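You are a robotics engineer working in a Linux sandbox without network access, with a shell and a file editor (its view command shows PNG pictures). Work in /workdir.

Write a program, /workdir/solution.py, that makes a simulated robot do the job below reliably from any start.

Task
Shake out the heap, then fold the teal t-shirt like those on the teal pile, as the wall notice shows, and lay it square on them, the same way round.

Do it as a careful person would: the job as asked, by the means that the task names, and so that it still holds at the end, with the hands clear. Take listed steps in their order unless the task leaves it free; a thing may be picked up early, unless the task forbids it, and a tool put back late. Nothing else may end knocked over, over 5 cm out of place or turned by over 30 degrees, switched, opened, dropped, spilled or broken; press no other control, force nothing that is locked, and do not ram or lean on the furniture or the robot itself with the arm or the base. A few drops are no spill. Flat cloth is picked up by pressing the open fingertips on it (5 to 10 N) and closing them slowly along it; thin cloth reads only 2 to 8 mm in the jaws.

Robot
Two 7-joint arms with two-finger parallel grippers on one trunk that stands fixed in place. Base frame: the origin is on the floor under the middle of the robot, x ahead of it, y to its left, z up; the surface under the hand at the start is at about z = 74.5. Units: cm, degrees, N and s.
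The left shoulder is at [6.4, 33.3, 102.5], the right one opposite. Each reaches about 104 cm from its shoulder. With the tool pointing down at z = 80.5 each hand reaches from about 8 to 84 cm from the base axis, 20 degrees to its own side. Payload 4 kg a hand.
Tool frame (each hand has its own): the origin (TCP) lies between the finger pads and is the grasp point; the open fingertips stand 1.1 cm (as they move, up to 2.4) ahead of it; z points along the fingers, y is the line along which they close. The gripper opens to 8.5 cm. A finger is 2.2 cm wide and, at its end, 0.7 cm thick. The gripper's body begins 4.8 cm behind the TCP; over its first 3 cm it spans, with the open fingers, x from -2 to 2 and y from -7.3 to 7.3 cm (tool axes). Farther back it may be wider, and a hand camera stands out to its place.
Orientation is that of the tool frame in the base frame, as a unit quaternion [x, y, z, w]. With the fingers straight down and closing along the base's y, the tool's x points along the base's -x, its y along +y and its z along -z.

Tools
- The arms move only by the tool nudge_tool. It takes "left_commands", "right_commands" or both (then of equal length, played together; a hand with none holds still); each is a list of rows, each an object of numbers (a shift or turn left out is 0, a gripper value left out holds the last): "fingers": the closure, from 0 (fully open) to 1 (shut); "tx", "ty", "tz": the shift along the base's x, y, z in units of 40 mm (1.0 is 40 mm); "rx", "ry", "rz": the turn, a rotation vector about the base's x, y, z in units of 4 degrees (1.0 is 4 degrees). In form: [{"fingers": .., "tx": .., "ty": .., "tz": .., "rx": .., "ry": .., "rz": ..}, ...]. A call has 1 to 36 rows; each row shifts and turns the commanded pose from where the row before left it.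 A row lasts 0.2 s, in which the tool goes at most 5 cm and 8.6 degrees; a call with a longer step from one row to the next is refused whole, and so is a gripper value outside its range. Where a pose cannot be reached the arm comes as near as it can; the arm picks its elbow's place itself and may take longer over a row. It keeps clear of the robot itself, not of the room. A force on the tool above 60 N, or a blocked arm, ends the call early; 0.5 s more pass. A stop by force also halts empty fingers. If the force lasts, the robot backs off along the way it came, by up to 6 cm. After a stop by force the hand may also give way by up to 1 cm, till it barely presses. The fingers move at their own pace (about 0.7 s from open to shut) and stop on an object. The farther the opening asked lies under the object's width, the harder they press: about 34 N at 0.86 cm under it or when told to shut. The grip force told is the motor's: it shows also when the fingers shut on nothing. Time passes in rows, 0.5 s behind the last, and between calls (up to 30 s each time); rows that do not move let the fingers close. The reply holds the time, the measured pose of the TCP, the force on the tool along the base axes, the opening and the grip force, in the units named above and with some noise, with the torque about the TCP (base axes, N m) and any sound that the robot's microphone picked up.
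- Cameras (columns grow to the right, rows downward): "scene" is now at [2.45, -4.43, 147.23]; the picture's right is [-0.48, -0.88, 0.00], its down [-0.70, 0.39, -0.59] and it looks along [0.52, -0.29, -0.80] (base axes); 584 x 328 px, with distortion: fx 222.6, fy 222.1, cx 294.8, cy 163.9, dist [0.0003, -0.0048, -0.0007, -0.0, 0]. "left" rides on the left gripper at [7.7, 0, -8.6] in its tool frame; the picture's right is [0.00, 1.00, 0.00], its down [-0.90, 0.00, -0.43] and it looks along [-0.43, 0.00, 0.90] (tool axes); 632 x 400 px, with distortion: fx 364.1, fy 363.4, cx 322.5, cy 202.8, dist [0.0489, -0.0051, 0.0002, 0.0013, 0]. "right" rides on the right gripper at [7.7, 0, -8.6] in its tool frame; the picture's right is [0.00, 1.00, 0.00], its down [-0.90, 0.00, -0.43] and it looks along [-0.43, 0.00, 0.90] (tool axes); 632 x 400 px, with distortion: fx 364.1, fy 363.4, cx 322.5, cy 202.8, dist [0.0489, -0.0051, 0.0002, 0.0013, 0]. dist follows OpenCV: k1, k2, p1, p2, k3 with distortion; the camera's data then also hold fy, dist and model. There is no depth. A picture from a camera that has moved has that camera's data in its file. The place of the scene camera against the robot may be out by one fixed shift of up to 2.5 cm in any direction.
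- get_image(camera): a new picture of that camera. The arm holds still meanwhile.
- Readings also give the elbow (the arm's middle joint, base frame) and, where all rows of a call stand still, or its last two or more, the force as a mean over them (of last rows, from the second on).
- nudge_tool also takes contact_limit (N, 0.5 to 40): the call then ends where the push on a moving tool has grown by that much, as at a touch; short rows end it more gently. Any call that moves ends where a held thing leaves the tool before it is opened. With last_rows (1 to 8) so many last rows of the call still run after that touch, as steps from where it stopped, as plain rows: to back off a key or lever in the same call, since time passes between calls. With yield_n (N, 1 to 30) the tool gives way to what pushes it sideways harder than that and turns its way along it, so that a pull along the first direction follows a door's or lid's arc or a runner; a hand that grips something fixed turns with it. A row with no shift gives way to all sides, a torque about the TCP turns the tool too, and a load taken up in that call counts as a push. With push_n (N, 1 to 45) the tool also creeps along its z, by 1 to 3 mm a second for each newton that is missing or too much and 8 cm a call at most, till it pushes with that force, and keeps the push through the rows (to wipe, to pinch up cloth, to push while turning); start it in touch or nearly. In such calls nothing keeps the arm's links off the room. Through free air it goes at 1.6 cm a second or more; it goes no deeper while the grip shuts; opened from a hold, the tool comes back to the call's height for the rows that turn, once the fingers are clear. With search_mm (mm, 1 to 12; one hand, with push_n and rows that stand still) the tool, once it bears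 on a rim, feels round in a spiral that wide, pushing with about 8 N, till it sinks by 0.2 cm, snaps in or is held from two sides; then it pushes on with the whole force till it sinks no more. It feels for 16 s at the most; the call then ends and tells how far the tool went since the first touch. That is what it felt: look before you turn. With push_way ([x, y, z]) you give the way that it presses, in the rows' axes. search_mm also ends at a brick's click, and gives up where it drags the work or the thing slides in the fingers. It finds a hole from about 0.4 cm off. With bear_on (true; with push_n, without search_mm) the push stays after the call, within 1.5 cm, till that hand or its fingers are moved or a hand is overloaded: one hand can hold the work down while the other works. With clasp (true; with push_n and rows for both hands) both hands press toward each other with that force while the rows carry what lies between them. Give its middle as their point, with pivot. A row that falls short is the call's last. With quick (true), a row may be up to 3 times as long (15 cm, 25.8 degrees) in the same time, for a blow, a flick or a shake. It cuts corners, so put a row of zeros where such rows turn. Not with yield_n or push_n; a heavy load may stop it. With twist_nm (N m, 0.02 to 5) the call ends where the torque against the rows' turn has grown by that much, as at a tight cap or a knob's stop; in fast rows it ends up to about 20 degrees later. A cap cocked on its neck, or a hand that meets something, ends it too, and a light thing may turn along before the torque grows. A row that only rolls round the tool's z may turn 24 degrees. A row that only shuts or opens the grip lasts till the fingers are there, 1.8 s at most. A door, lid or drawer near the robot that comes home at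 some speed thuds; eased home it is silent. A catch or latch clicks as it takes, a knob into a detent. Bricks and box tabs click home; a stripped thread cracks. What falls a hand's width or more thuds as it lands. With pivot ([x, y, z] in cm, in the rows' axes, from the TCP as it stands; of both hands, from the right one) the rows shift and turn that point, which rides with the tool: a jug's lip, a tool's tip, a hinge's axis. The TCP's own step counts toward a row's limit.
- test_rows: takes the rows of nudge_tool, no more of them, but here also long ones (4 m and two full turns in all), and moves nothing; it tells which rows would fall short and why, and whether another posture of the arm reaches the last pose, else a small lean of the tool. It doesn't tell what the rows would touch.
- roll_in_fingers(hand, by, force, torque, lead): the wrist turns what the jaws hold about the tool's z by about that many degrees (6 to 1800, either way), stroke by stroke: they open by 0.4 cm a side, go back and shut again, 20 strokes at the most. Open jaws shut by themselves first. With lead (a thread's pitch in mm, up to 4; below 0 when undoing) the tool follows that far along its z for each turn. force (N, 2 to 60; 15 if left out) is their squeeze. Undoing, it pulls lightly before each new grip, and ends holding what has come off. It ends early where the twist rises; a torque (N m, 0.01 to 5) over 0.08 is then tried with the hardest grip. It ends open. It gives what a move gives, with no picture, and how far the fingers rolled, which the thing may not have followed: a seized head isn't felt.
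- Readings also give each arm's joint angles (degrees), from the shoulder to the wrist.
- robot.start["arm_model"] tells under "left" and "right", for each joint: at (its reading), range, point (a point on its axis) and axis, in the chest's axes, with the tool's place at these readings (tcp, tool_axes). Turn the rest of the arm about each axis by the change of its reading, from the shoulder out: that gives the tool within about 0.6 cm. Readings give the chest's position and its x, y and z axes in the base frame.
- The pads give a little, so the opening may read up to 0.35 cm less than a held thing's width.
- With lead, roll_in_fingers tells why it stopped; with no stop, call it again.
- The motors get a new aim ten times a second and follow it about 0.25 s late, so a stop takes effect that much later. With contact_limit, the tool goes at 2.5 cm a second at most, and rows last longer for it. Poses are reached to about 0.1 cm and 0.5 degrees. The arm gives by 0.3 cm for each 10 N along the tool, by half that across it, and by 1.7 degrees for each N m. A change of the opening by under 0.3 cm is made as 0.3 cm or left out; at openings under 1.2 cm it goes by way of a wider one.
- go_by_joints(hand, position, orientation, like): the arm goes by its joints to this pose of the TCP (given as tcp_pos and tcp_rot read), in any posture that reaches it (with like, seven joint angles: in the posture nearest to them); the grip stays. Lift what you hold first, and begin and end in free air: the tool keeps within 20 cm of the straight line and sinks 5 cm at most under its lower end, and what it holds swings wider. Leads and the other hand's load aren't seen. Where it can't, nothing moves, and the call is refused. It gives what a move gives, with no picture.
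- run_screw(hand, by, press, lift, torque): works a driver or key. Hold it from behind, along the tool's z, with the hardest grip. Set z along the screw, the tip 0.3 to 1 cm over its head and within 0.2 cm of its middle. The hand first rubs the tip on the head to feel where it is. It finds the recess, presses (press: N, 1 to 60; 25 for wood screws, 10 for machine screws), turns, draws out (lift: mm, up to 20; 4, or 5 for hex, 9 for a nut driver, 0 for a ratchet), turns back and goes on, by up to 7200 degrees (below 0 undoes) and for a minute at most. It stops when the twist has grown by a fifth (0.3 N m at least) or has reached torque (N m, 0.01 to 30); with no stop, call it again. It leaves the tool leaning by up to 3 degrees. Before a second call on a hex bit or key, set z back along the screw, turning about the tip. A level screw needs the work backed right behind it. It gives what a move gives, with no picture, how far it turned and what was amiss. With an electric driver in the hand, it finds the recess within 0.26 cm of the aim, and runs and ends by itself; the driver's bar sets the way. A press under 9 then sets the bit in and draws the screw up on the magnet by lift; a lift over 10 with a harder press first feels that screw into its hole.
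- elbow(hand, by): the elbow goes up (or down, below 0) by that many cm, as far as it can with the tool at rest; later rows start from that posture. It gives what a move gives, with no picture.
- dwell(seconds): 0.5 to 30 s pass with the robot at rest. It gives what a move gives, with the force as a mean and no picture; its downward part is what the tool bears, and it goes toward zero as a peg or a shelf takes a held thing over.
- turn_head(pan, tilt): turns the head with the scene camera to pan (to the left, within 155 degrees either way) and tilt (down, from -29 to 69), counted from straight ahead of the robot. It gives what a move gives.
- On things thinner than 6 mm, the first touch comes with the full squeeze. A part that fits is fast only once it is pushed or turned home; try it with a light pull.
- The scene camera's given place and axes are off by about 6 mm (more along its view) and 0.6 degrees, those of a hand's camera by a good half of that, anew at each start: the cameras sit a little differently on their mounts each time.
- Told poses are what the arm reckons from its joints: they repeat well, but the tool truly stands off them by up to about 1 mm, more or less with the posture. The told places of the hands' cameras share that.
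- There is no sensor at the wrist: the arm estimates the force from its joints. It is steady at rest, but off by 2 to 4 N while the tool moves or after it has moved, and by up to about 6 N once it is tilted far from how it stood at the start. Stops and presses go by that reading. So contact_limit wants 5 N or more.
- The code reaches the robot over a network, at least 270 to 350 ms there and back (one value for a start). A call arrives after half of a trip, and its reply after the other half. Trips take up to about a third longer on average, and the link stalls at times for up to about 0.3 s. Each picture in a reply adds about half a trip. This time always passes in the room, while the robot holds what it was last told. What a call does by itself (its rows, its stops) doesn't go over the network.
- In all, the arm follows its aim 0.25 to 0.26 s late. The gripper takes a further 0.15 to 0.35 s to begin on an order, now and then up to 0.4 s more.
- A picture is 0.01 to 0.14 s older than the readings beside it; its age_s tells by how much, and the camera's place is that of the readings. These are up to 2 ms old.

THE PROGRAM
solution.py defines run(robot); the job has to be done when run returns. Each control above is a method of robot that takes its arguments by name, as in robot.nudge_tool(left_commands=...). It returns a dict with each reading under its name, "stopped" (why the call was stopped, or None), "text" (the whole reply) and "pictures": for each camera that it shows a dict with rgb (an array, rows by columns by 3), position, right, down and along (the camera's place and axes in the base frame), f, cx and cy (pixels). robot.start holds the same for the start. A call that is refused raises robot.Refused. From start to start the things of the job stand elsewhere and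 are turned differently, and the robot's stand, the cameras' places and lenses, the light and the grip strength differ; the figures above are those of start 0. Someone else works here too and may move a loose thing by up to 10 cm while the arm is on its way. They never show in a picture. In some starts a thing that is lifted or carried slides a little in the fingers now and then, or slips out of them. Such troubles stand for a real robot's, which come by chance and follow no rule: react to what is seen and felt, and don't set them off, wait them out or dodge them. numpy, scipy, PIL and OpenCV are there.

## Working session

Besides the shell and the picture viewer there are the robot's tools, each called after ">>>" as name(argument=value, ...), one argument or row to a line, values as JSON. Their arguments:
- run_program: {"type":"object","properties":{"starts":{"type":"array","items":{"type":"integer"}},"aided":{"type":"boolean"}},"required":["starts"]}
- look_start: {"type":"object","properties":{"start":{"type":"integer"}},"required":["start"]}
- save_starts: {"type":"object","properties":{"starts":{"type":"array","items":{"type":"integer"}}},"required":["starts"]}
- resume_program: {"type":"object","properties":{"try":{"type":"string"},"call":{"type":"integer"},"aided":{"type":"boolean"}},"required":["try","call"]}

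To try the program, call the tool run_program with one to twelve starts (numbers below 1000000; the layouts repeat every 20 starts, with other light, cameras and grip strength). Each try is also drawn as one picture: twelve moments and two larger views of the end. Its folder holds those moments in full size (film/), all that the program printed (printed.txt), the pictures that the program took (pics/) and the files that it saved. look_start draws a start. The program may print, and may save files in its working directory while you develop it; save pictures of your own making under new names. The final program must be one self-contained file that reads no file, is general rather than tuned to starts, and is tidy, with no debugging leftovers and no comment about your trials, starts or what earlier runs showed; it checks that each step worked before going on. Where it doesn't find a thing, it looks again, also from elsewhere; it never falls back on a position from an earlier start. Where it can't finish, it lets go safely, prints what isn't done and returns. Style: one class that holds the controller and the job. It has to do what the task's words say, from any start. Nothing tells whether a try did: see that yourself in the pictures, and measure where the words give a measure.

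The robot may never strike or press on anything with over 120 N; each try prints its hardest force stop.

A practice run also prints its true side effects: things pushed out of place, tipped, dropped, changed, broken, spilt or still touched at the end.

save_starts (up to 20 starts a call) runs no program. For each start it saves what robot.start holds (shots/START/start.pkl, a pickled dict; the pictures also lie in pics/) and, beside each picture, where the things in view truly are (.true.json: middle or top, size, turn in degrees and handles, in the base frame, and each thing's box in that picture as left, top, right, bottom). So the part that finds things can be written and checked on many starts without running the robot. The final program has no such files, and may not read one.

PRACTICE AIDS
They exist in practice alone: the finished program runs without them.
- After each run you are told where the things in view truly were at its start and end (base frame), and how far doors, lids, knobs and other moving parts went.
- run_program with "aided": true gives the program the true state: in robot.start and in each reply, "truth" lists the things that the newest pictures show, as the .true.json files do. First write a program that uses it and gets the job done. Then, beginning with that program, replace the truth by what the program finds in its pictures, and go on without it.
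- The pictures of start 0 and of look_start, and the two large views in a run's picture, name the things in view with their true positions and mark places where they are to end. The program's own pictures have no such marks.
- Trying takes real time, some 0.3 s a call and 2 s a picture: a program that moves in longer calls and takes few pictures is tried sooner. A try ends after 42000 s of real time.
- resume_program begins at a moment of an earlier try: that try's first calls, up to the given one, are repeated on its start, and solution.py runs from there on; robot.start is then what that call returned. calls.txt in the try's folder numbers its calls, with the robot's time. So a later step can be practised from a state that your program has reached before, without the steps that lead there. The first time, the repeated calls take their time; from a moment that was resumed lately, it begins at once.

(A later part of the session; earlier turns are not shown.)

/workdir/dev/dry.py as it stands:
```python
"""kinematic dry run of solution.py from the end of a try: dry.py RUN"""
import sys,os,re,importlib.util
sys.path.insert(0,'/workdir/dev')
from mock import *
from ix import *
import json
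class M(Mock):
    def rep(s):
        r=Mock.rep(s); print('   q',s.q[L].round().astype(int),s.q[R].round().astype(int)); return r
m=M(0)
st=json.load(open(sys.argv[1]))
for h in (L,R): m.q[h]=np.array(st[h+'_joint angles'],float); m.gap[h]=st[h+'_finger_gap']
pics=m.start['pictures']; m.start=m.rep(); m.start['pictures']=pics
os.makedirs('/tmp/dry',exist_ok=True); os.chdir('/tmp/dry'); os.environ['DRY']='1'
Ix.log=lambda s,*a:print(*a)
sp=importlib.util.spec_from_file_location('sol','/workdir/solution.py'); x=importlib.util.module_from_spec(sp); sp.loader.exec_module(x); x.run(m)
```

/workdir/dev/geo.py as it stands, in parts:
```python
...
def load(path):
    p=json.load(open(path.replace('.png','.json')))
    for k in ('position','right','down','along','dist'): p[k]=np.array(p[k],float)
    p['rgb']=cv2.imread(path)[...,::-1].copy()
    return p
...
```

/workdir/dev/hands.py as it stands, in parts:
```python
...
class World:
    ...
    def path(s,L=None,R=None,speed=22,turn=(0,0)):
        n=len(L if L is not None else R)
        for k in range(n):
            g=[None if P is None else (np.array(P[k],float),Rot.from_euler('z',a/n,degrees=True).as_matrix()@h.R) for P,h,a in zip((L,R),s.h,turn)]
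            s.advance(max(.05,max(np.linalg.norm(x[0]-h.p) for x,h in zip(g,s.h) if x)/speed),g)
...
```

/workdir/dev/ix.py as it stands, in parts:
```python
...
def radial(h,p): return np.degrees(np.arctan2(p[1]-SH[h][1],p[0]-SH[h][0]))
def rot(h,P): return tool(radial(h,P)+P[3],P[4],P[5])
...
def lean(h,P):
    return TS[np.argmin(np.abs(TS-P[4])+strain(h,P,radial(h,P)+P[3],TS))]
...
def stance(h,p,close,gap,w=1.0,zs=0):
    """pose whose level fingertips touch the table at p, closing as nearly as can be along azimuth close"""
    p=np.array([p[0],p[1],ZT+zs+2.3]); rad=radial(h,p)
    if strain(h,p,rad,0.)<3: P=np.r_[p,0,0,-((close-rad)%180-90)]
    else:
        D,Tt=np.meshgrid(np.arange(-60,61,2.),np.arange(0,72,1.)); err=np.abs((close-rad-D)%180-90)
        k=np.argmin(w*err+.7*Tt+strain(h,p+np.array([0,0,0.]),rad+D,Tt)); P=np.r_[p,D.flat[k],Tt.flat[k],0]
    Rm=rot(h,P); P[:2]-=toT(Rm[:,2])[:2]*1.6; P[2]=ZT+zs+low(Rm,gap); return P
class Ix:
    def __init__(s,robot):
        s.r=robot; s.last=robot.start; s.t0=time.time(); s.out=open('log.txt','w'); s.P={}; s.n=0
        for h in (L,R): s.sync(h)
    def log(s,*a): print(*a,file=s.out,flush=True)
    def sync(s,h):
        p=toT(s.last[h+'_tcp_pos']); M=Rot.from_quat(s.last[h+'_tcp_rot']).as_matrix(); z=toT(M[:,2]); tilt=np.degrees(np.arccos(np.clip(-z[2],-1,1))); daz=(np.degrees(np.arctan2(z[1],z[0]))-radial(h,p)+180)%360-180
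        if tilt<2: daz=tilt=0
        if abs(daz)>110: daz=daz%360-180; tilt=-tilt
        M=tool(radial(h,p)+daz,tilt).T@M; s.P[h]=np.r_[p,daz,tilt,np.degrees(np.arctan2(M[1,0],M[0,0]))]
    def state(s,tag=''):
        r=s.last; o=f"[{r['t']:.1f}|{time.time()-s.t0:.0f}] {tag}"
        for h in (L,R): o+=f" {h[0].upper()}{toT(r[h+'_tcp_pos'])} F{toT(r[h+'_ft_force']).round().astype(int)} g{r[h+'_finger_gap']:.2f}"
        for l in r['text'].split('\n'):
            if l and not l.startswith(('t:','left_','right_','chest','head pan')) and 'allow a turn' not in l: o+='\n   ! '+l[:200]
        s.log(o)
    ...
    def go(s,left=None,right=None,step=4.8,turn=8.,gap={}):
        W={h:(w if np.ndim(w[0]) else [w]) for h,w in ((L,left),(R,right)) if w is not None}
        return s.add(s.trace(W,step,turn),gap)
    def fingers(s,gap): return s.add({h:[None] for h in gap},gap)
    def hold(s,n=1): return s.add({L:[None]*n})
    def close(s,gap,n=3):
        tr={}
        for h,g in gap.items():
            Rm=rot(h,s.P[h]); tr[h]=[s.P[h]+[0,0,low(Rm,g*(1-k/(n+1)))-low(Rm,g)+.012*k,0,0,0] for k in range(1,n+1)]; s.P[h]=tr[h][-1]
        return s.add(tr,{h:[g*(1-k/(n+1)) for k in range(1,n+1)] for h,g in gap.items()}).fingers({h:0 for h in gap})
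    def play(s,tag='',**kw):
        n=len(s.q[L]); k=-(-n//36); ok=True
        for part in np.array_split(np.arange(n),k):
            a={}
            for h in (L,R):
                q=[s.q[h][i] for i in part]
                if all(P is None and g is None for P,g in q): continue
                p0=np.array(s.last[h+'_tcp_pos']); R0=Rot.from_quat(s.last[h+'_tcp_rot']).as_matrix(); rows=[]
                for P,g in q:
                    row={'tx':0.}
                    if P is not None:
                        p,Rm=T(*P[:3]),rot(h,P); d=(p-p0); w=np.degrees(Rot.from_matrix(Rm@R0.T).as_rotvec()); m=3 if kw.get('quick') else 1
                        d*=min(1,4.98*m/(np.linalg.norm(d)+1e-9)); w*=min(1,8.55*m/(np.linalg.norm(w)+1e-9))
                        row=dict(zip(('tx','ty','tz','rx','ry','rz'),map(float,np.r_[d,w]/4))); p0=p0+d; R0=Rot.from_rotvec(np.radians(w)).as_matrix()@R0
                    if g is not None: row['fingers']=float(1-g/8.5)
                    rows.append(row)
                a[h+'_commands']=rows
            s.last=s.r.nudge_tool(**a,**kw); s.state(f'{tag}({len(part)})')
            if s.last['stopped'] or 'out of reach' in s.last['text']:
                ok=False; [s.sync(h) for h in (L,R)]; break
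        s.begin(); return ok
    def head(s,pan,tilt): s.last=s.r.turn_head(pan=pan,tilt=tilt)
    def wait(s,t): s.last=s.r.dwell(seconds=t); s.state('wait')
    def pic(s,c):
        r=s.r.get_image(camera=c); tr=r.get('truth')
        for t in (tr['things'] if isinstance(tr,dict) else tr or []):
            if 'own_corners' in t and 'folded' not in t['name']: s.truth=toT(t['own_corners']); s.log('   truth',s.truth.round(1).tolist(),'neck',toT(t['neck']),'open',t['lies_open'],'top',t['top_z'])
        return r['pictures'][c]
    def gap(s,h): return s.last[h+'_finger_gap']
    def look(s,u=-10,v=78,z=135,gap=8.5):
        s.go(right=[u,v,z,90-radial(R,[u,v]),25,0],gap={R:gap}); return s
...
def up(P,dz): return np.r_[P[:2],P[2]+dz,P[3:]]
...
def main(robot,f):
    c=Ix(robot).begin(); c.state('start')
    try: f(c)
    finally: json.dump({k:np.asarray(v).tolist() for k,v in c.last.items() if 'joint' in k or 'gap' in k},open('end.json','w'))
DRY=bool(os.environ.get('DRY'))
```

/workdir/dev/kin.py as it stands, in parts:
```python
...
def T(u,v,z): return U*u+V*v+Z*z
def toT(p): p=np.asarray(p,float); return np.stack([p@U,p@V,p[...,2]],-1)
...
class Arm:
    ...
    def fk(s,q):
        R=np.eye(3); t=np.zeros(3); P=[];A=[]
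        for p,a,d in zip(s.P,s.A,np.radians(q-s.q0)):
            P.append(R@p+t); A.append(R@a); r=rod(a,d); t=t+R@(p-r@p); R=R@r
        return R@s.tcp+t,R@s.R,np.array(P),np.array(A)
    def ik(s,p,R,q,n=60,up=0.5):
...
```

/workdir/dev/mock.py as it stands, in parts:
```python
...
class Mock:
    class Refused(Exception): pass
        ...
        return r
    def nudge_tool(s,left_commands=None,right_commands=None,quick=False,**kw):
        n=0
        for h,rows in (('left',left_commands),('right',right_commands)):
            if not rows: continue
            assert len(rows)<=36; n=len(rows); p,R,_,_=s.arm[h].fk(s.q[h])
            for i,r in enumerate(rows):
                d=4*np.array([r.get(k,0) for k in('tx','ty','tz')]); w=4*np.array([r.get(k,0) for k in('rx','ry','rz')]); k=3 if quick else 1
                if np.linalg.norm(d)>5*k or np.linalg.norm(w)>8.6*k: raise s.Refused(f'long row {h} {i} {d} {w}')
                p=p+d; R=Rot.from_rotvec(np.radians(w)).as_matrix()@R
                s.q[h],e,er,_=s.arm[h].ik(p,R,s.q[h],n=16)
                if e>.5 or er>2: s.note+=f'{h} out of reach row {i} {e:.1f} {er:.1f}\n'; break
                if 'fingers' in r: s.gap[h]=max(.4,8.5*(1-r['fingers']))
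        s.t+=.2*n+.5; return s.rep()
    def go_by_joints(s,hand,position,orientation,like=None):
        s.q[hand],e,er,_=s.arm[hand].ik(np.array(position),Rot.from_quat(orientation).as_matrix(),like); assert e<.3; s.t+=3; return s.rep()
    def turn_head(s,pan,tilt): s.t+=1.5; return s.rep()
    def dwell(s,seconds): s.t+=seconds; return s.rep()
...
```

View /workdir/dev/o.png

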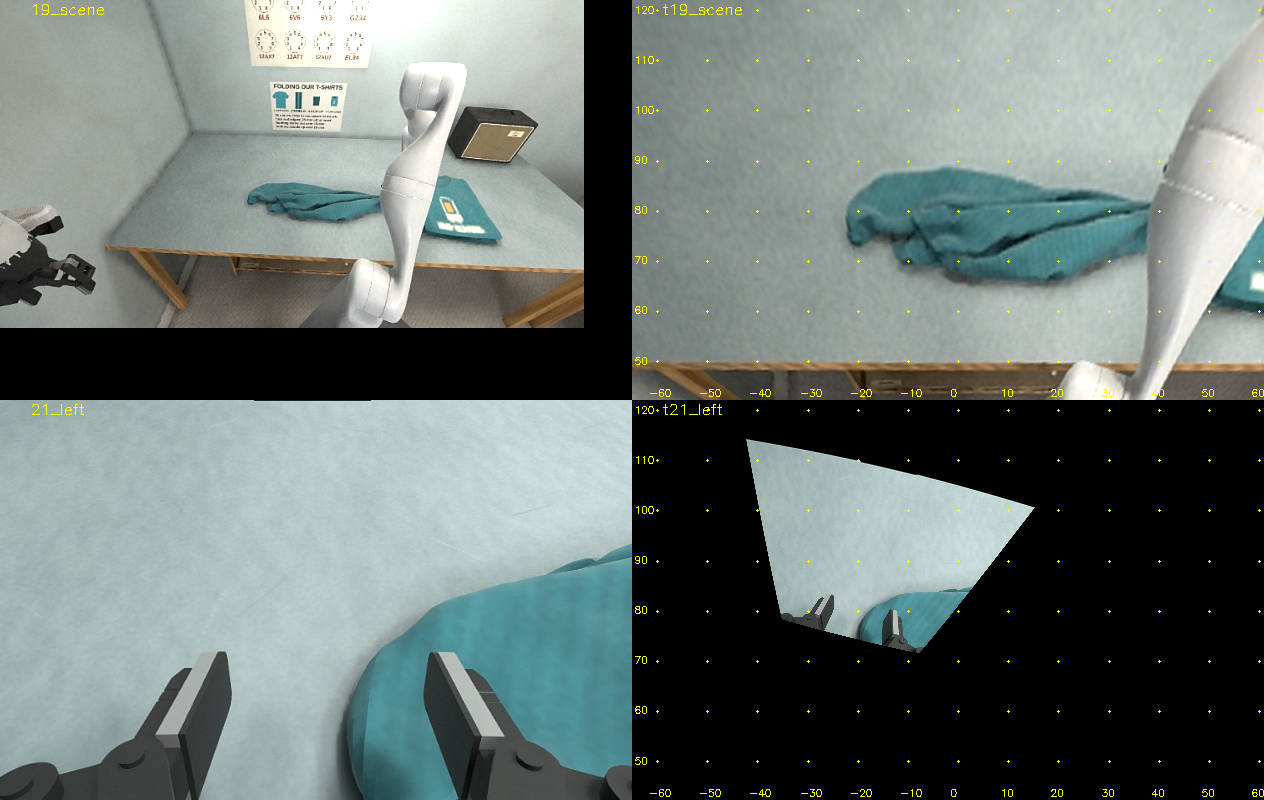

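```bash
cd /workdir; cat > solution.py <<'EOF'
import sys; sys.path.insert(0,'/workdir/dev')
from ix import *
def job(c):
    S=stance(L,(-18,73.5),0,6.5); c.log(S)
    c.go(left=[up(S,4),up(S,-.1)],step=2.5).hold().close({L:6.5}).go(left=up(S,4)).play('pinch'); c.pic(L)
    c.go(left=[[-20,64,100,0,40,0],[-25,54,136,0,60,0]],right=[[20,82,105,0,20,0],[-18,102,136,0,60,0]]).hold(3).play('lift'); c.pic('scene')
    c.go(left=[[-17,54,124,0,50],[19,54,86,0,40],[27,54,79,0,40]],right=[[-10,102,124,0,50],[26,102,86,0,20],[34,102,79,0,20]]).play('lay')
    c.fingers({R:5}).go(right=[34,100,92]).look(0,76,132).play('look'); c.pic(R); c.pic('scene')
def run(robot): main(robot,job)
EOF
python3 dev/dry.py runs/009_start0/end.json
```

```text
   q [ 43  78  -7  38 -50  12  62] [-66  42  11  94 -10  44   9]
[0.0|0] start L[-20.8  76.   81.6] F[0 0 0] g6.53 R[41.9 72.2 80.1] F[0 0 0] g0.79
[-18.   72.3  76.5   6.   47.    0. ]
   q [ 58  75  20  39 -21  21   1] [-66  42  11  94 -10  44   9]
[3.1|0] pinch(11) L[-18.   72.3  80.5] F[0 0 0] g0.40 R[41.9 72.2 80.1] F[0 0 0] g0.79
   q [50 23  6 48 -6 49  3] [-19  37  -1  31   0  45   1]
[8.9|0] lift(22) L[-25.  54. 136.] F[0 0 0] g0.40 R[-18. 102. 136.] F[0 0 0] g0.79
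   q [82 77  1 32 -3 30  2] [-55  62   5  55  -6  44   4]
[13.7|1] lay(17) L[27. 54. 79.] F[0 0 0] g0.40 R[ 34. 102.  79.] F[0 0 0] g0.79
   q [82 77  1 32 -3 30  2] [-16  20   1  35  11 102 -23]
[18.0|1] look(17) L[27. 54. 79.] F[0 0 0] g0.40 R[  0.  76. 132.] F[0 0 0] g8.50
```

>>> resume_program(
  try="009_start0",
  call=14,
  aided=true,
)

```text
start 0: the program ran to its end; ended at 81 s after 8 calls; force stops 0; side effects: shop tee is still touched; picture: runs/010_start0/film.png
truly, at the start (base frame, cm): teal t-shirt middle [60.8, -42.1, 78.9], its own corners (two of the hem, then the upper outer ends) [[53.6, -36.0, 74.9], [62.9, -41.5, 74.7], [46.3, -45.3, 75.7], [60.2, -33.0, 74.6]], the middle of its top edge [66.3, -52.1, 75.0], 12% lying open
truly, at the end (base frame, cm): teal t-shirt middle [50.7, -70.5, 76.1], its own corners (two of the hem, then the upper outer ends) [[21.2, -55.8, 80.5], [56.5, -56.6, 74.6], [47.1, -94.2, 76.1], [67.2, -45.4, 74.6]], the middle of its top edge [65.5, -82.7, 74.7], 40% lying open
```

```bash
cd /workdir/dev; python3 tv.py 010
```

```text
[48.1|0] start L[-21.   76.3  82.8] F[-1  2  2] g6.53 R[41.8 72.1 80. ] F[ 1 -1  0] g0.79
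   ! taken
[-18.   72.3  76.5   6.   47.    0. ]
[62.0|447] pinch(11) L[-17.8  72.2  79.9] F[0 1 2] g0.55 R[41.8 72.1 80. ] F[ 1 -1  0] g0.79
   ! stops so far: 1
   truth [[-18.0, 72.6, 79.3], [2.2, 75.0, 75.9], [39.2, 71.0, 77.7], [-9.5, 68.4, 74.6]] neck [21.5 66.2 75.5] open 0.26 top 82.8
[68.6|604] lift(22) L[-25.1  54.  135.9] F[0 1 2] g0.55 R[-17.8 102.  136. ] F[-5  1  0] g0.79
   ! stops so far: 1
   truth [[-25.2, 54.5, 135.3], [-19.8, 79.8, 99.7], [-19.4, 102.0, 133.0], [-22.8, 77.0, 87.0]] neck [-19.8 103.9 111.5] open 0.15 top 139.6
[74.3|751] lay(17) L[24.5 54.1 81.3] F[0 1 0] g0.53 R[ 33.9 101.9  78.9] F[-1 -1  1] g0.79
   ! left hand out of reach, approached as far as the arm can: row 17 (row 17: the arm would meet the other arm; short by 3.3 cm and 2.0 degrees)
   ! stops so far: 1
[79.4|845] look(17) L[24.4 54.  81.2] F[-1  1  0] g0.53 R[  0.1  76.  132. ] F[-2  1  1] g8.47
   ! stops so far: 1
   truth [[24.5, 54.4, 80.5], [0.1, 80.0, 74.6], [33.3, 99.9, 76.1], [-15.4, 79.6, 74.6]] neck [ 12.2 104.8  74.7] open 0.4 top 82.0
   truth [[24.5, 54.4, 80.5], [0.1, 80.0, 74.6], [33.3, 99.9, 76.1], [-15.4, 79.6, 74.6]] neck [ 12.2 104.8  74.7] open 0.4 top 82.0

22 80.4 s get_image
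['022_left', '025_left', '028_scene', '033_right', '034_scene']
```

View /workdir/dev/o.png

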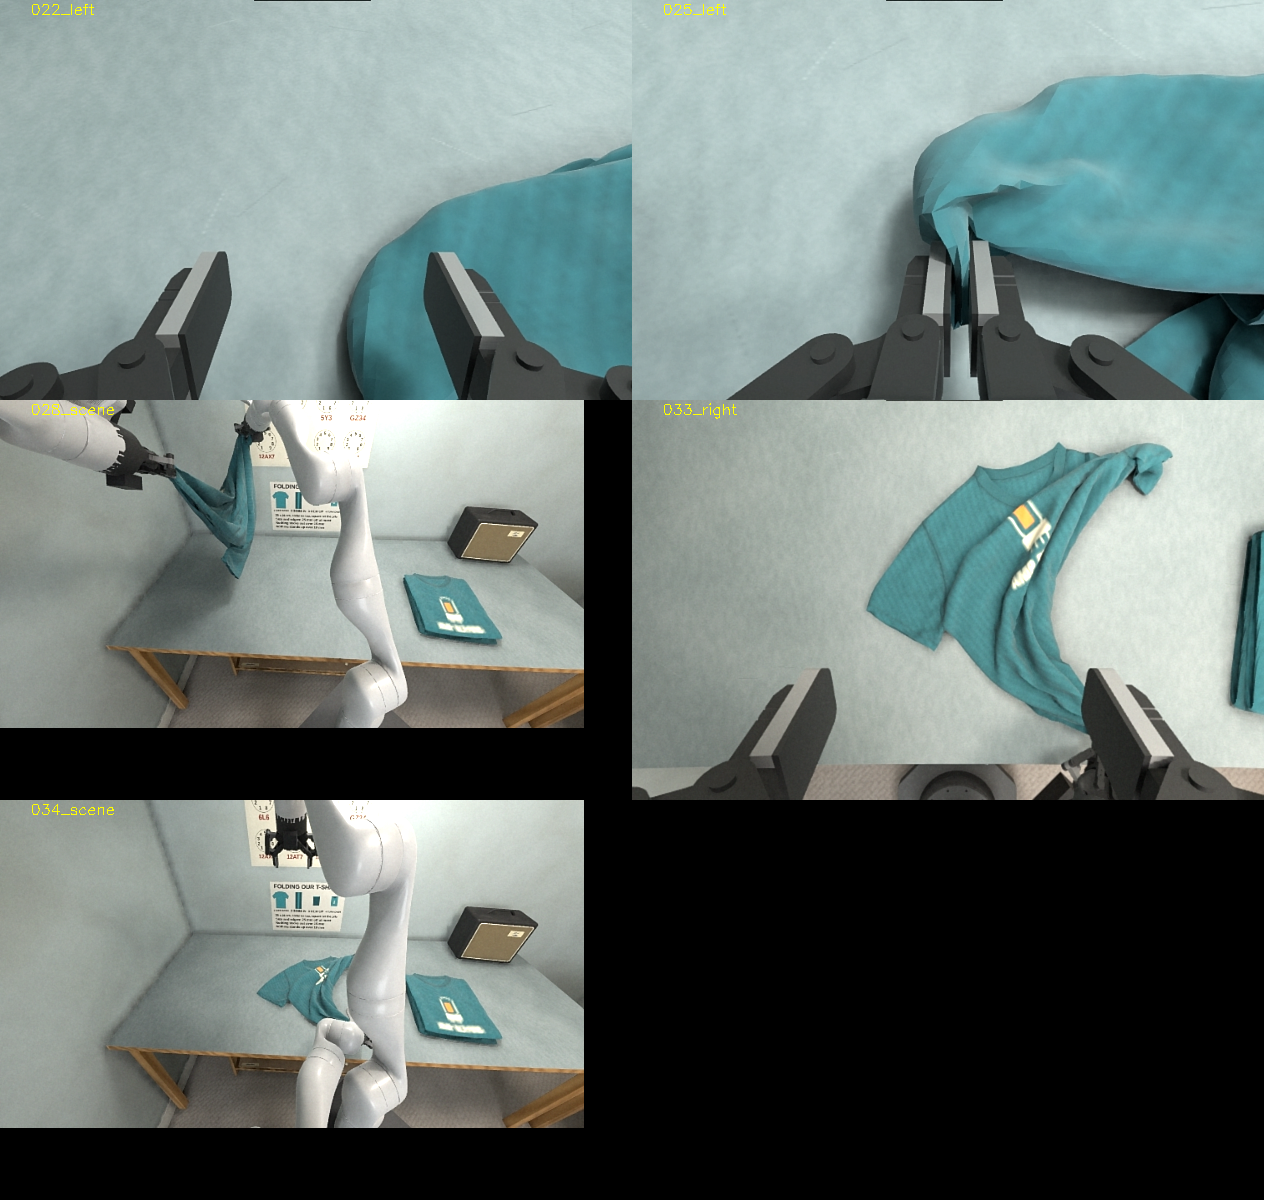

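```bash
cd /workdir/dev; q=1 box=-35,50,62,116 python3 tv.py 010 t33; python3 -c "
import cv2; a=cv2.imread('o.png'); cv2.imwrite('o.png',cv2.resize(a,None,fx=1.7,fy=1.7,interpolation=cv2.INTER_CUBIC))"; cat ../runs/010_start0/calls.txt | tail -9
```

```text
22 80.4 s get_image
['022_left', '025_left', '028_scene', '033_right', '034_scene']
14 48.1 s get_image
15 62.0 s nudge_tool
16 62.4 s get_image
17 68.6 s nudge_tool
18 69.0 s get_image
19 74.3 s nudge_tool
20 79.4 s nudge_tool
21 79.8 s get_image
22 80.4 s get_image
```

View /workdir/dev/o.png

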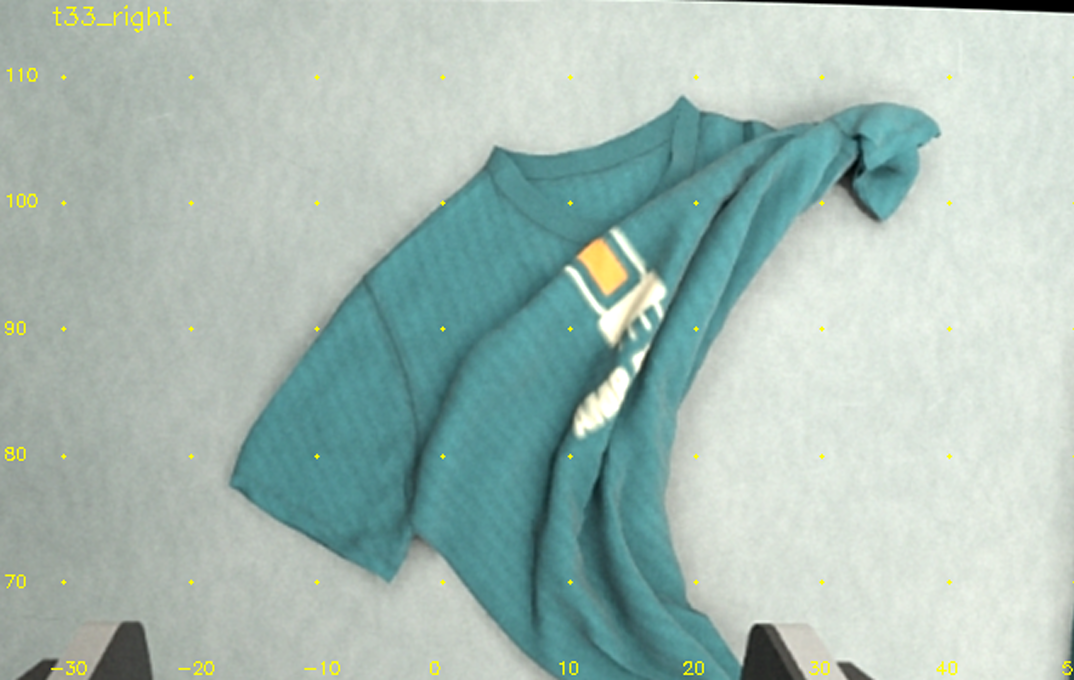

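```bash
cd /workdir
cat > solution.py <<'EOF'
import sys; sys.path.insert(0,'/workdir/dev')
from ix import *
def job(c):
    S=stance(R,(-5,93.7),140,4.5); c.log(S)
    c.go(right=[up(S,7),up(S,2)],gap={R:4.5}).go(right=up(S,-.2),step=1.5).play('down')
    c.fingers({R:0}).go(right=up(S,4)).play('pinch'); c.pic(R)
    c.go(left=[[18,55,105,0,40,0],[14,53,134,0,60,0]],right=[[8,102,105,0,20,0],[24,109,138,0,60,0]]).hold(2).play('lift'); c.pic('scene')
    c.go(left=[[10,53,120,0,50],[-22,53,87,0,20],[-31,53,79,0,20]],right=[[17,109,123,0,50],[-16,108,87,0,40],[-24,108,80,0,40]]).play('lay')
    c.fingers({R:5}).go(right=[-20,104,92]).look(0,76,132).play('look'); c.pic(R)
def run(robot): main(robot,job)
EOF
python3 dev/dry.py runs/010_start0/end.json
```

```text
   q [ 89  74  32  39 -45  34  20] [-15  20   5  35   9 102 -23]
[0.0|0] start L[24.3 54.1 81.2] F[0 0 0] g0.53 R[  0.   76.1 132. ] F[0 0 0] g8.47
[-5.  93.7 76.7  0.   0.  60.5]
   q [ 89  74  32  39 -45  34  20] [-24  72   5  33  -5  75 -58]
[3.7|0] down(14) L[24.3 54.1 81.2] F[0 0 0] g0.53 R[-5.  93.7 76.5] F[0 0 0] g4.50
   q [ 89  74  32  39 -45  34  20] [-24  69   5  31  -5  80 -58]
[5.0|0] pinch(2) L[24.3 54.1 81.2] F[0 0 0] g0.53 R[-5.  93.7 80.7] F[0 0 0] g0.40
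   q [ 78  37  12  32 -13  45   5] [-48  35   3  30  -4  47   2]
[9.8|0] lift(17) L[ 14.  53. 134.] F[0 0 0] g0.53 R[ 24. 109. 138.] F[0 0 0] g0.40
   q [45 57  6 66 -8 37  6] [-17  76   1  31  -3  32   2]
[14.6|1] lay(17) L[-31.  53.  79.] F[0 0 0] g0.53 R[-24. 108.  80.] F[0 0 0] g0.40
   q [45 57  6 66 -8 37  6] [-11  20  12  35   6 102 -21]
[18.5|1] look(15) L[-31.  53.  79.] F[0 0 0] g0.53 R[  0.  76. 132.] F[0 0 0] g8.50
```

>>> resume_program(
  try="010_start0",
  call=20,
  aided=true,
)

```text
start 0: the program ran to its end; ended at 100 s after 8 calls; force stops 0; side effects: shop tee is still touched; picture: runs/011_start0/film.png
truly, at the start (base frame, cm): teal t-shirt middle [60.8, -42.1, 78.9], its own corners (two of the hem, then the upper outer ends) [[53.6, -36.0, 74.9], [62.9, -41.5, 74.7], [46.3, -45.3, 75.7], [60.2, -33.0, 74.6]], the middle of its top edge [66.3, -52.1, 75.0], 12% lying open
truly, at the end (base frame, cm): teal t-shirt middle [50.2, -70.6, 76.9], its own corners (two of the hem, then the upper outer ends) [[23.9, -53.1, 92.3], [56.4, -56.6, 74.7], [47.0, -94.2, 76.1], [67.2, -45.4, 74.6]], the middle of its top edge [65.5, -82.6, 74.7], 41% lying open
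```

```bash
cd /workdir/dev; python3 tv.py 011
```

```text
[79.4|0] start L[24.4 54.  81.2] F[-1  1  0] g0.53 R[  0.1  76.1 132. ] F[-2  1  1] g8.47
   ! stops so far: 1
[-5.  93.7 76.7  0.   0.  60.5]
[85.5|187] down(14) L[24.5 54.  81.3] F[-1  1  1] g0.53 R[-3.9 90.2 93.4] F[ 1  1 -1] g4.49
   ! right hand out of reach, approached as far as the arm can: row 9 (row 9: the arm would meet the other arm; short by 1.2 cm and 1.0 degrees)
   ! stops so far: 1
[87.4|245] pinch(4) L[24.5 54.  81.3] F[-1  1  0] g0.53 R[-3.9 90.3 93.1] F[0 1 1] g0.00
   ! right hand out of reach, approached as far as the arm can: row 2 (row 2: the arm would meet the other arm; short by 4.1 cm and 3.0 degrees)
   ! stops so far: 1
   truth [[24.5, 54.4, 80.6], [0.1, 80.0, 74.6], [33.3, 99.9, 76.1], [-15.4, 79.6, 74.6]] neck [ 12.2 104.8  74.7] open 0.4 top 82.0
[94.5|469] lift(16) L[22.9 54.2 87.3] F[0 1 2] g0.53 R[ 0.3 94.5 97.2] F[0 1 2] g0.00
   ! left hand out of reach, approached as far as the arm can: row 2 (row 2: the arm would meet the other arm; short by 2.2 cm and 0.0 degrees)
   ! stops so far: 1
   truth [[22.9, 54.6, 86.6], [0.1, 80.0, 74.7], [33.4, 99.8, 76.1], [-15.4, 79.6, 74.6]] neck [ 12.1 104.7  74.7] open 0.4 top 88.0
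[96.5|538] lay(21) L[20.6 54.  93.2] F[-1  1  0] g0.53 R[  4.6  98.2 103.9] F[-1  1  1] g0.00
   ! left hand out of reach, approached as far as the arm can: row 2 (row 2: the arm would meet the other arm; short by 3.0 cm and 1.0 degrees)
   ! the right upper arm leant on something, up to 4 N
   ! stops so far: 1
[99.5|623] look(18) L[20.6 54.  93. ] F[-1  1  1] g0.53 R[  0.5  99.1 101.9] F[-1  1  2] g4.96
   ! right hand out of reach, approached as far as the arm can: row 3 (row 3: the arm would meet the other arm; short by 4.7 cm and 3.0 degrees)
   ! stops so far: 1
   truth [[20.7, 54.4, 92.3], [0.1, 79.9, 74.7], [33.4, 99.8, 76.1], [-15.4, 79.6, 74.6]] neck [ 12.1 104.7  74.7] open 0.41 top 93.8

28 99.9 s get_image
['037_right', '040_scene', '043_right']
```

View /workdir/dev/o.png

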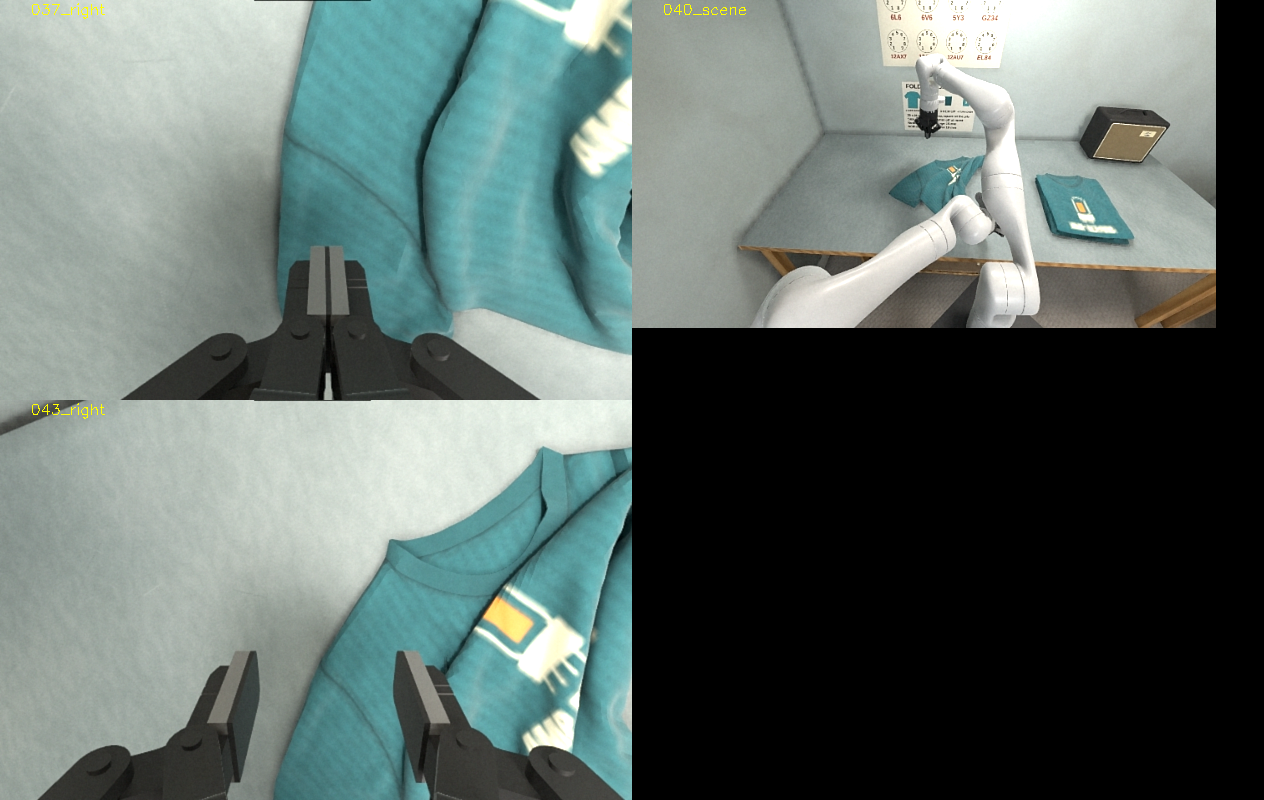

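```bash
cd /workdir/dev; cat >> kin.py <<'EOF'
def links(arm,q):
    p,R,P,_=arm.fk(q); s=np.linspace(0,1,12)[:,None]
    return np.vstack([P[1]+(P[3]-P[1])*s,P[3]+(P[5]-P[3])*s,P[5]+(p-R[:,2]*5-P[5])*s])
def clearance(arms,ql,qr):
    a,b=links(arms['left'],ql),links(arms['right'],qr); d=np.linalg.norm(a[:,None]-b,axis=2); i,j=np.unravel_index(d.argmin(),d.shape)
    return round(float(d.min()),1),round(i/12,1),round(j/12,1)
EOF
python3 - <<'EOF'
import sys,json; sys.path.insert(0,'/workdir/dev')
from ix import *
st=pickle.load(open('/workdir/shots/0/start.pkl','rb')); A={h:Arm(st,h) for h in (L,R)}
for r in ('010','011'):
    e=json.load(open(f'/workdir/runs/{r}_start0/end.json')); ql,qr=np.array(e['left_joint angles']),np.array(e['right_joint angles']); print(ql,qr,clearance(A,ql,qr),toT(A[L].fk(ql)[2][[3,5]]).ravel(),toT(A[R].fk(qr)[2][[3,5]]).ravel())
e=json.load(open(f'/workdir/runs/010_start0/end.json')); ql,qr=np.array(e['left_joint angles']),np.array(e['right_joint angles'])
for P in ([34,102,79,0,20,0],[-3.9,90.2,93.4,0,0,50]):
    P=np.array(P,float); P[4]=lean(R,P); q=A[R].ik(T(*P[:3]),rot(R,P),qr)[0]; print(q,clearance(A,ql,q))
def cl(a,b):
    q={}
    for h,P in ((L,a),(R,b)):
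        P=np.array(P,float); P[4]=lean(h,P); az=radial(h,P); q[h],e,er,_=A[h].ik(T(*P[:3]),rot(h,P),[135-az if h==L else az-135,50,0,60,0,50,0],n=100)
    return clearance(A,q[L],q[R])
for a,b in (((19,62,78,0,0,0),(19,88,78,0,0,0)),((12,60,78,0,0,0),(12,86,78,0,0,0)),((5,60,90,0,0,0),(5,86,90,0,0,0)),((14,53,134,0,60,0),(24,109,138,0,60,0)),((22,55,142,0,60,0),(22,99,142,0,60,0)),((10,54,78,0,0,0),(-5,93,77,0,0,0)),((0,54,78,0,0,0),(-20,93,77,0,0,0)),((-10,54,78,0,0,0),(-35,85,77,0,0,0)),((-42,54,78,0,0,0),(-42,97,77,0,0,0)),((-42,62,78,0,0,0),(-42,86,77,0,0,0)),((-12,60,100,0,0,0),(-12,86,100,0,0,0))): print(a[:3],b[:3],cl(a,b))
EOF
```

```text
[ 89.   73.5  31.7  38.6 -44.6  34.   19.8] [-14.9  19.8   4.6  35.4   9.2 101.9 -22.6] (8.8, np.float64(1.8), np.float64(0.2)) [  0.1  10.4 114.1  12.8  37.7 104.8] [ 12.4  40.2 142.1   0.1  63.  160. ]
[ 66.5  64.5 -39.6  44.   51.4  39.8 -22.8] [-42.1  54.1 -44.   38.6  40.6  76.  -47. ] (7.3, np.float64(2.3), np.float64(0.3)) [-14.4  16.3 121.    9.1  36.6 115.9] [ 18.1  61.4 127.5   2.6  88.6 130.8]
[-54.8  62.1   4.3  54.6  -5.6  43.5   3.5] (8.8, np.float64(1.9), np.float64(0.2))
[-23.7  56.9   4.6  35.1  -3.9  88.1 -48. ] (5.3, np.float64(1.9), np.float64(0.2))
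(19, 62, 78) (19, 88, 78) (16.2, np.float64(1.8), np.float64(0.2))
(12, 60, 78) (12, 86, 78) (16.9, np.float64(1.9), np.float64(0.3))
(5, 60, 90) (5, 86, 90) (16.7, np.float64(1.9), np.float64(0.6))
(14, 53, 134) (24, 109, 138) (9.4, np.float64(2.9), np.float64(0.8))
(22, 55, 142) (22, 99, 142) (1.8, np.float64(2.9), np.float64(1.2))
(10, 54, 78) (-5, 93, 77) (8.9, np.float64(1.9), np.float64(0.4))
(0, 54, 78) (-20, 93, 77) (9.6, np.float64(1.9), np.float64(0.6))
(-10, 54, 78) (-35, 85, 77) (8.7, np.float64(1.9), np.float64(0.8))
(-42, 54, 78) (-42, 97, 77) (30.2, np.float64(2.2), np.float64(1.6))
(-42, 62, 78) (-42, 86, 77) (23.0, np.float64(2.9), np.float64(2.7))
(-12, 60, 100) (-12, 86, 100) (20.3, np.float64(2.2), np.float64(0.8))
```

```bash
cd /workdir; python3 - <<'EOF'
import re
s=open('dev/mock.py').read()
a=s.index("    def nudge_tool"); b=s.index("    def go_by_joints")
s=s[:a]+'''    def nudge_tool(s,left_commands=None,right_commands=None,quick=False,**kw):
        C={h:r for h,r in (('left',left_commands),('right',right_commands)) if r}; n=len(next(iter(C.values()))); assert n<=36; cur={h:s.arm[h].fk(s.q[h])[:2] for h in C}; s.clear=(99,); s.j6=[999,-999]; s.dq=0
        for i in range(n):
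            for h in C:
                r=C[h][i]; p,R=cur[h]
                d=4*np.array([r.get(k,0) for k in('tx','ty','tz')]); w=4*np.array([r.get(k,0) for k in('rx','ry','rz')]); k=3 if quick else 1
                if np.linalg.norm(d)>5*k or np.linalg.norm(w)>8.6*k: raise s.Refused(f'long row {h} {i} {d} {w}')
                p=p+d; R=Rot.from_rotvec(np.radians(w)).as_matrix()@R; cur[h]=p,R; q0=s.q[h]
                s.q[h],e,er,_=s.arm[h].ik(p,R,s.q[h],n=16); s.dq=max(s.dq,np.abs(s.q[h]-q0).max()); s.j6=[min(s.j6[0],s.q[h][5]),max(s.j6[1],s.q[h][5])]
                if e>.5 or er>2: s.note+=f'{h} out of reach row {i} {e:.1f} {er:.1f}\\n'
                if 'fingers' in r: s.gap[h]=max(.4,8.5*(1-r['fingers']))
            s.clear=min(s.clear,(*map(float,clearance(s.arm,s.q['left'],s.q['right'])),i))
            if s.note: break
        s.t+=.2*n+.5; return s.rep()
'''+s[b:]
open('dev/mock.py','w').write(s)
s=open('dev/dry.py').read()
s=s.replace("s.q[R].round().astype(int));","s.q[R].round().astype(int),'clear',getattr(s,'clear',0),'j6',np.round(getattr(s,'j6',0)),'dq',round(getattr(s,'dq',0)));")
open('dev/dry.py','w').write(s)
s=open('dev/ix.py').read()
s=s.replace("ok=False; [s.sync(h) for h in (L,R)]; break","ok=False; [s.sync(h) for h in (L,R)]\n                if s.strict: raise Halt()\n                break")
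s=s.replace("class Ix:\n","class Halt(Exception): pass\nclass Ix:\n    strict=True\n")
s=s.replace("c.state('start')\n    try: f(c)\n","c.state('start '+time.strftime('%H:%M:%S'))\n    try: f(c)\n    except Halt: c.log('halted')\n")
s=s.replace("if 'allow a turn' not in l","if 'allow a turn' not in l").replace("('t:','left_','right_','chest','head pan')","('t:','left_','right_','chest','head pan','stops so far','taken')")
s=s.replace("if 'joint' in k or 'gap' in k","if 'joint angles' in k or 'gap' in k")
open('dev/ix.py','w').write(s)
EOF
cat > solution.py <<'EOF'
import sys; sys.path.insert(0,'/workdir/dev')
from ix import *
def job(c):
    S=stance(R,(-5,93.7),140,4.5); c.log(S)
    c.go(left=[[5,51,84,0,35,0],[-25,52,86,0,20,0]],right=[[0,80,128],[-3,88,105,0,10,30]],gap={R:4.5})
    c.go(right=[up(S,7),up(S,2)]).go(right=up(S,-.2),step=1.5).play('down')
    c.fingers({R:0}).go(right=up(S,4)).play('pinch'); c.pic(R)
    if c.gap(R)<.15: return
    c.go(left=[[-10,53,105,0,40,0],[14,53,134,0,70,0]],right=[[12,100,105,15,40,20],[24,108,138,30,90,0]]).hold(2).play('lift'); c.pic('scene')
    c.go(left=[[10,53,120,0,50],[-22,53,87,0,20],[-31,53,79,0,20]],right=[[17,108,123,25,70],[-16,108,87,5,40],[-24,108,80,0,40]]).play('lay')
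    c.fingers({R:5}).go(right=[-20,104,92]).look(0,76,132).play('look'); c.pic(R)
def run(robot): main(robot,job)
EOF
python3 dev/dry.py runs/010_start0/end.json
```

```text
   q [ 89  74  32  39 -45  34  20] [-15  20   5  35   9 102 -23] clear 0 j6 0 dq 0
[0.0|0] start 09:56:51 L[24.3 54.1 81.2] F[0 0 0] g0.53 R[  0.   76.1 132. ] F[0 0 0] g8.47
[-5.  93.7 76.7  0.   0.  60.5]
   q [51 50  8 66 -9 44  6] [-24  72   6  33  -6  75 -58] clear (11.3, 1.8, 0.2, 0) j6 [ 23. 100.] dq 11
[4.7|0] down(19) L[-25.  52.  86.] F[0 0 0] g0.53 R[-5.  93.7 76.5] F[0 0 0] g4.50
   q [51 50  8 66 -9 44  6] [-24  69   5  31  -5  80 -58] clear (36.3, 2.2, 0.7, 0) j6 [75. 80.] dq 5
[6.0|0] pinch(2) L[-25.  52.  86.] F[0 0 0] g0.53 R[-5.  93.7 80.7] F[0 0 0] g0.40
   q [75 34  2 43 -3 33  2] [-78  39 -33  51 -64  36  82] clear (21.1, 2.9, 0.8, 17) j6 [29. 71.] dq 12
[11.0|0] lift(18) L[ 14.  53. 134.] F[0 0 0] g0.53 R[ 24. 108. 138.] F[0 0 0] g0.40
   q [44 57  4 66 -6 37  5] [-13  76  19  31 -27  33  11] clear (18.0, 2.9, 0.6, 2) j6 [26. 49.] dq 7
[15.8|1] lay(17) L[-31.  53.  79.] F[0 0 0] g0.53 R[-24. 108.  80.] F[0 0 0] g0.40
   q [44 57  4 66 -6 37  5] [ -8  20  20  36   2 102 -19] clear (34.9, 2.1, 0.8, 0) j6 [ 31. 102.] dq 11
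[19.7|1] look(15) L[-31.  53.  79.] F[0 0 0] g0.53 R[  0.  76. 132.] F[0 0 0] g8.50
```

>>> resume_program(
  try="010_start0",
  call=20,
  aided=true,
)

```text
start 0: the program ran to its end; ended at 105 s after 8 calls; force stops 0; side effects: shop tee is still touched; picture: runs/012_start0/film.png
truly, at the start (base frame, cm): teal t-shirt middle [60.8, -42.1, 78.9], its own corners (two of the hem, then the upper outer ends) [[53.6, -36.0, 74.9], [62.9, -41.5, 74.7], [46.3, -45.3, 75.7], [60.2, -33.0, 74.6]], the middle of its top edge [66.3, -52.1, 75.0], 12% lying open
truly, at the end (base frame, cm): teal t-shirt middle [70.0, -55.9, 75.2], its own corners (two of the hem, then the upper outer ends) [[59.5, -15.5, 78.2], [31.7, -47.5, 74.7], [64.7, -92.2, 74.8], [85.5, -60.7, 74.9]], the middle of its top edge [89.3, -70.3, 74.7], 74% lying open
```

```bash
cd /workdir/dev; python3 tv.py 012
```

```text
[79.4|0] start 10:00:40 L[24.4 54.  81.2] F[-1  1  0] g0.53 R[  0.1  76.1 132. ] F[-2  1  1] g8.47
[-5.  93.7 76.7  0.   0.  60.5]
[84.9|167] down(19) L[-24.8  51.9  86.1] F[0 1 0] g0.53 R[-5.  93.8 76.9] F[ 1 -1  7] g4.51
[88.4|276] pinch(2) L[-24.9  52.   86. ] F[0 1 1] g0.53 R[-4.9 93.5 80.1] F[ 0 -1  0] g0.40
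   truth [[-25.0, 52.0, 85.2], [-7.1, 79.1, 74.7], [37.8, 88.8, 74.6], [-20.9, 86.0, 74.6]] neck [ 10.9 101.4  74.8] open 0.49 top 86.1
[93.5|453] lift(18) L[ 14.  53. 134.] F[0 3 0] g0.53 R[ 24.1 108.  138.1] F[-5 -1 -1] g0.36
   truth [[14.2, 53.7, 133.5], [16.1, 62.2, 91.2], [23.5, 115.7, 91.0], [14.6, 103.8, 125.5]] neck [ 21.8 116.  128.9] open 0.13 top 142.4
[99.1|644] lay(17) L[-30.9  53.   79. ] F[0 0 2] g0.53 R[-24.2 108.1  80. ] F[-2  0  1] g0.36
[103.9|768] look(15) L[-30.9  53.   79. ] F[0 0 2] g0.53 R[  0.1  76.  132. ] F[-2  1  1] g8.47
   truth [[-31.1, 53.0, 78.2], [11.2, 56.0, 74.7], [19.4, 110.9, 74.8], [-17.5, 103.4, 74.9]] neck [-13.4 112.9  74.7] open 0.74 top 79.0

28 104.3 s get_image
['038_right', '041_scene', '045_right']
```

View /workdir/dev/o.png

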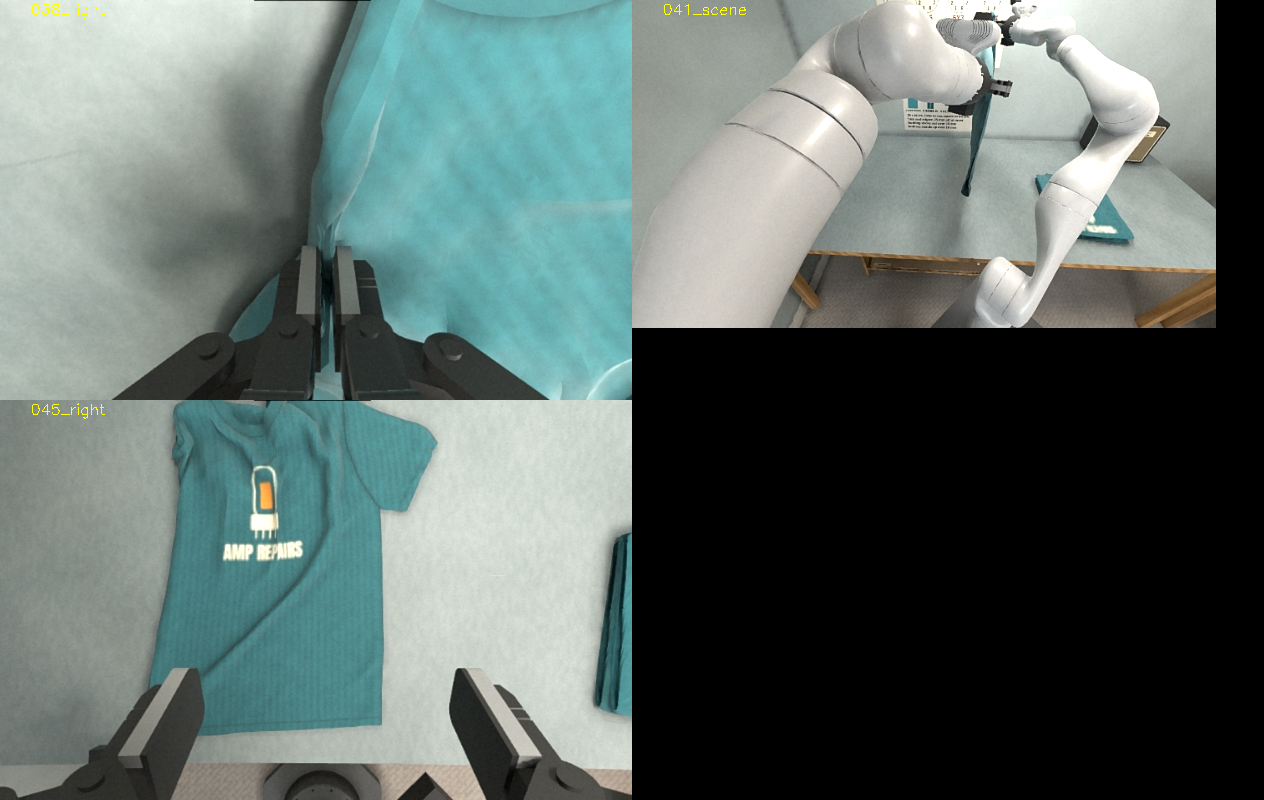

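```bash
cd /workdir/dev; q=1 box=-60,55,44,118 python3 tv.py 012 t45; python3 -c "
import cv2; a=cv2.imread('o.png'); cv2.imwrite('o.png',cv2.resize(a,None,fx=1.7,fy=1.7,interpolation=cv2.INTER_CUBIC))"
```

```text
28 104.3 s get_image
['038_right', '041_scene', '045_right']
```

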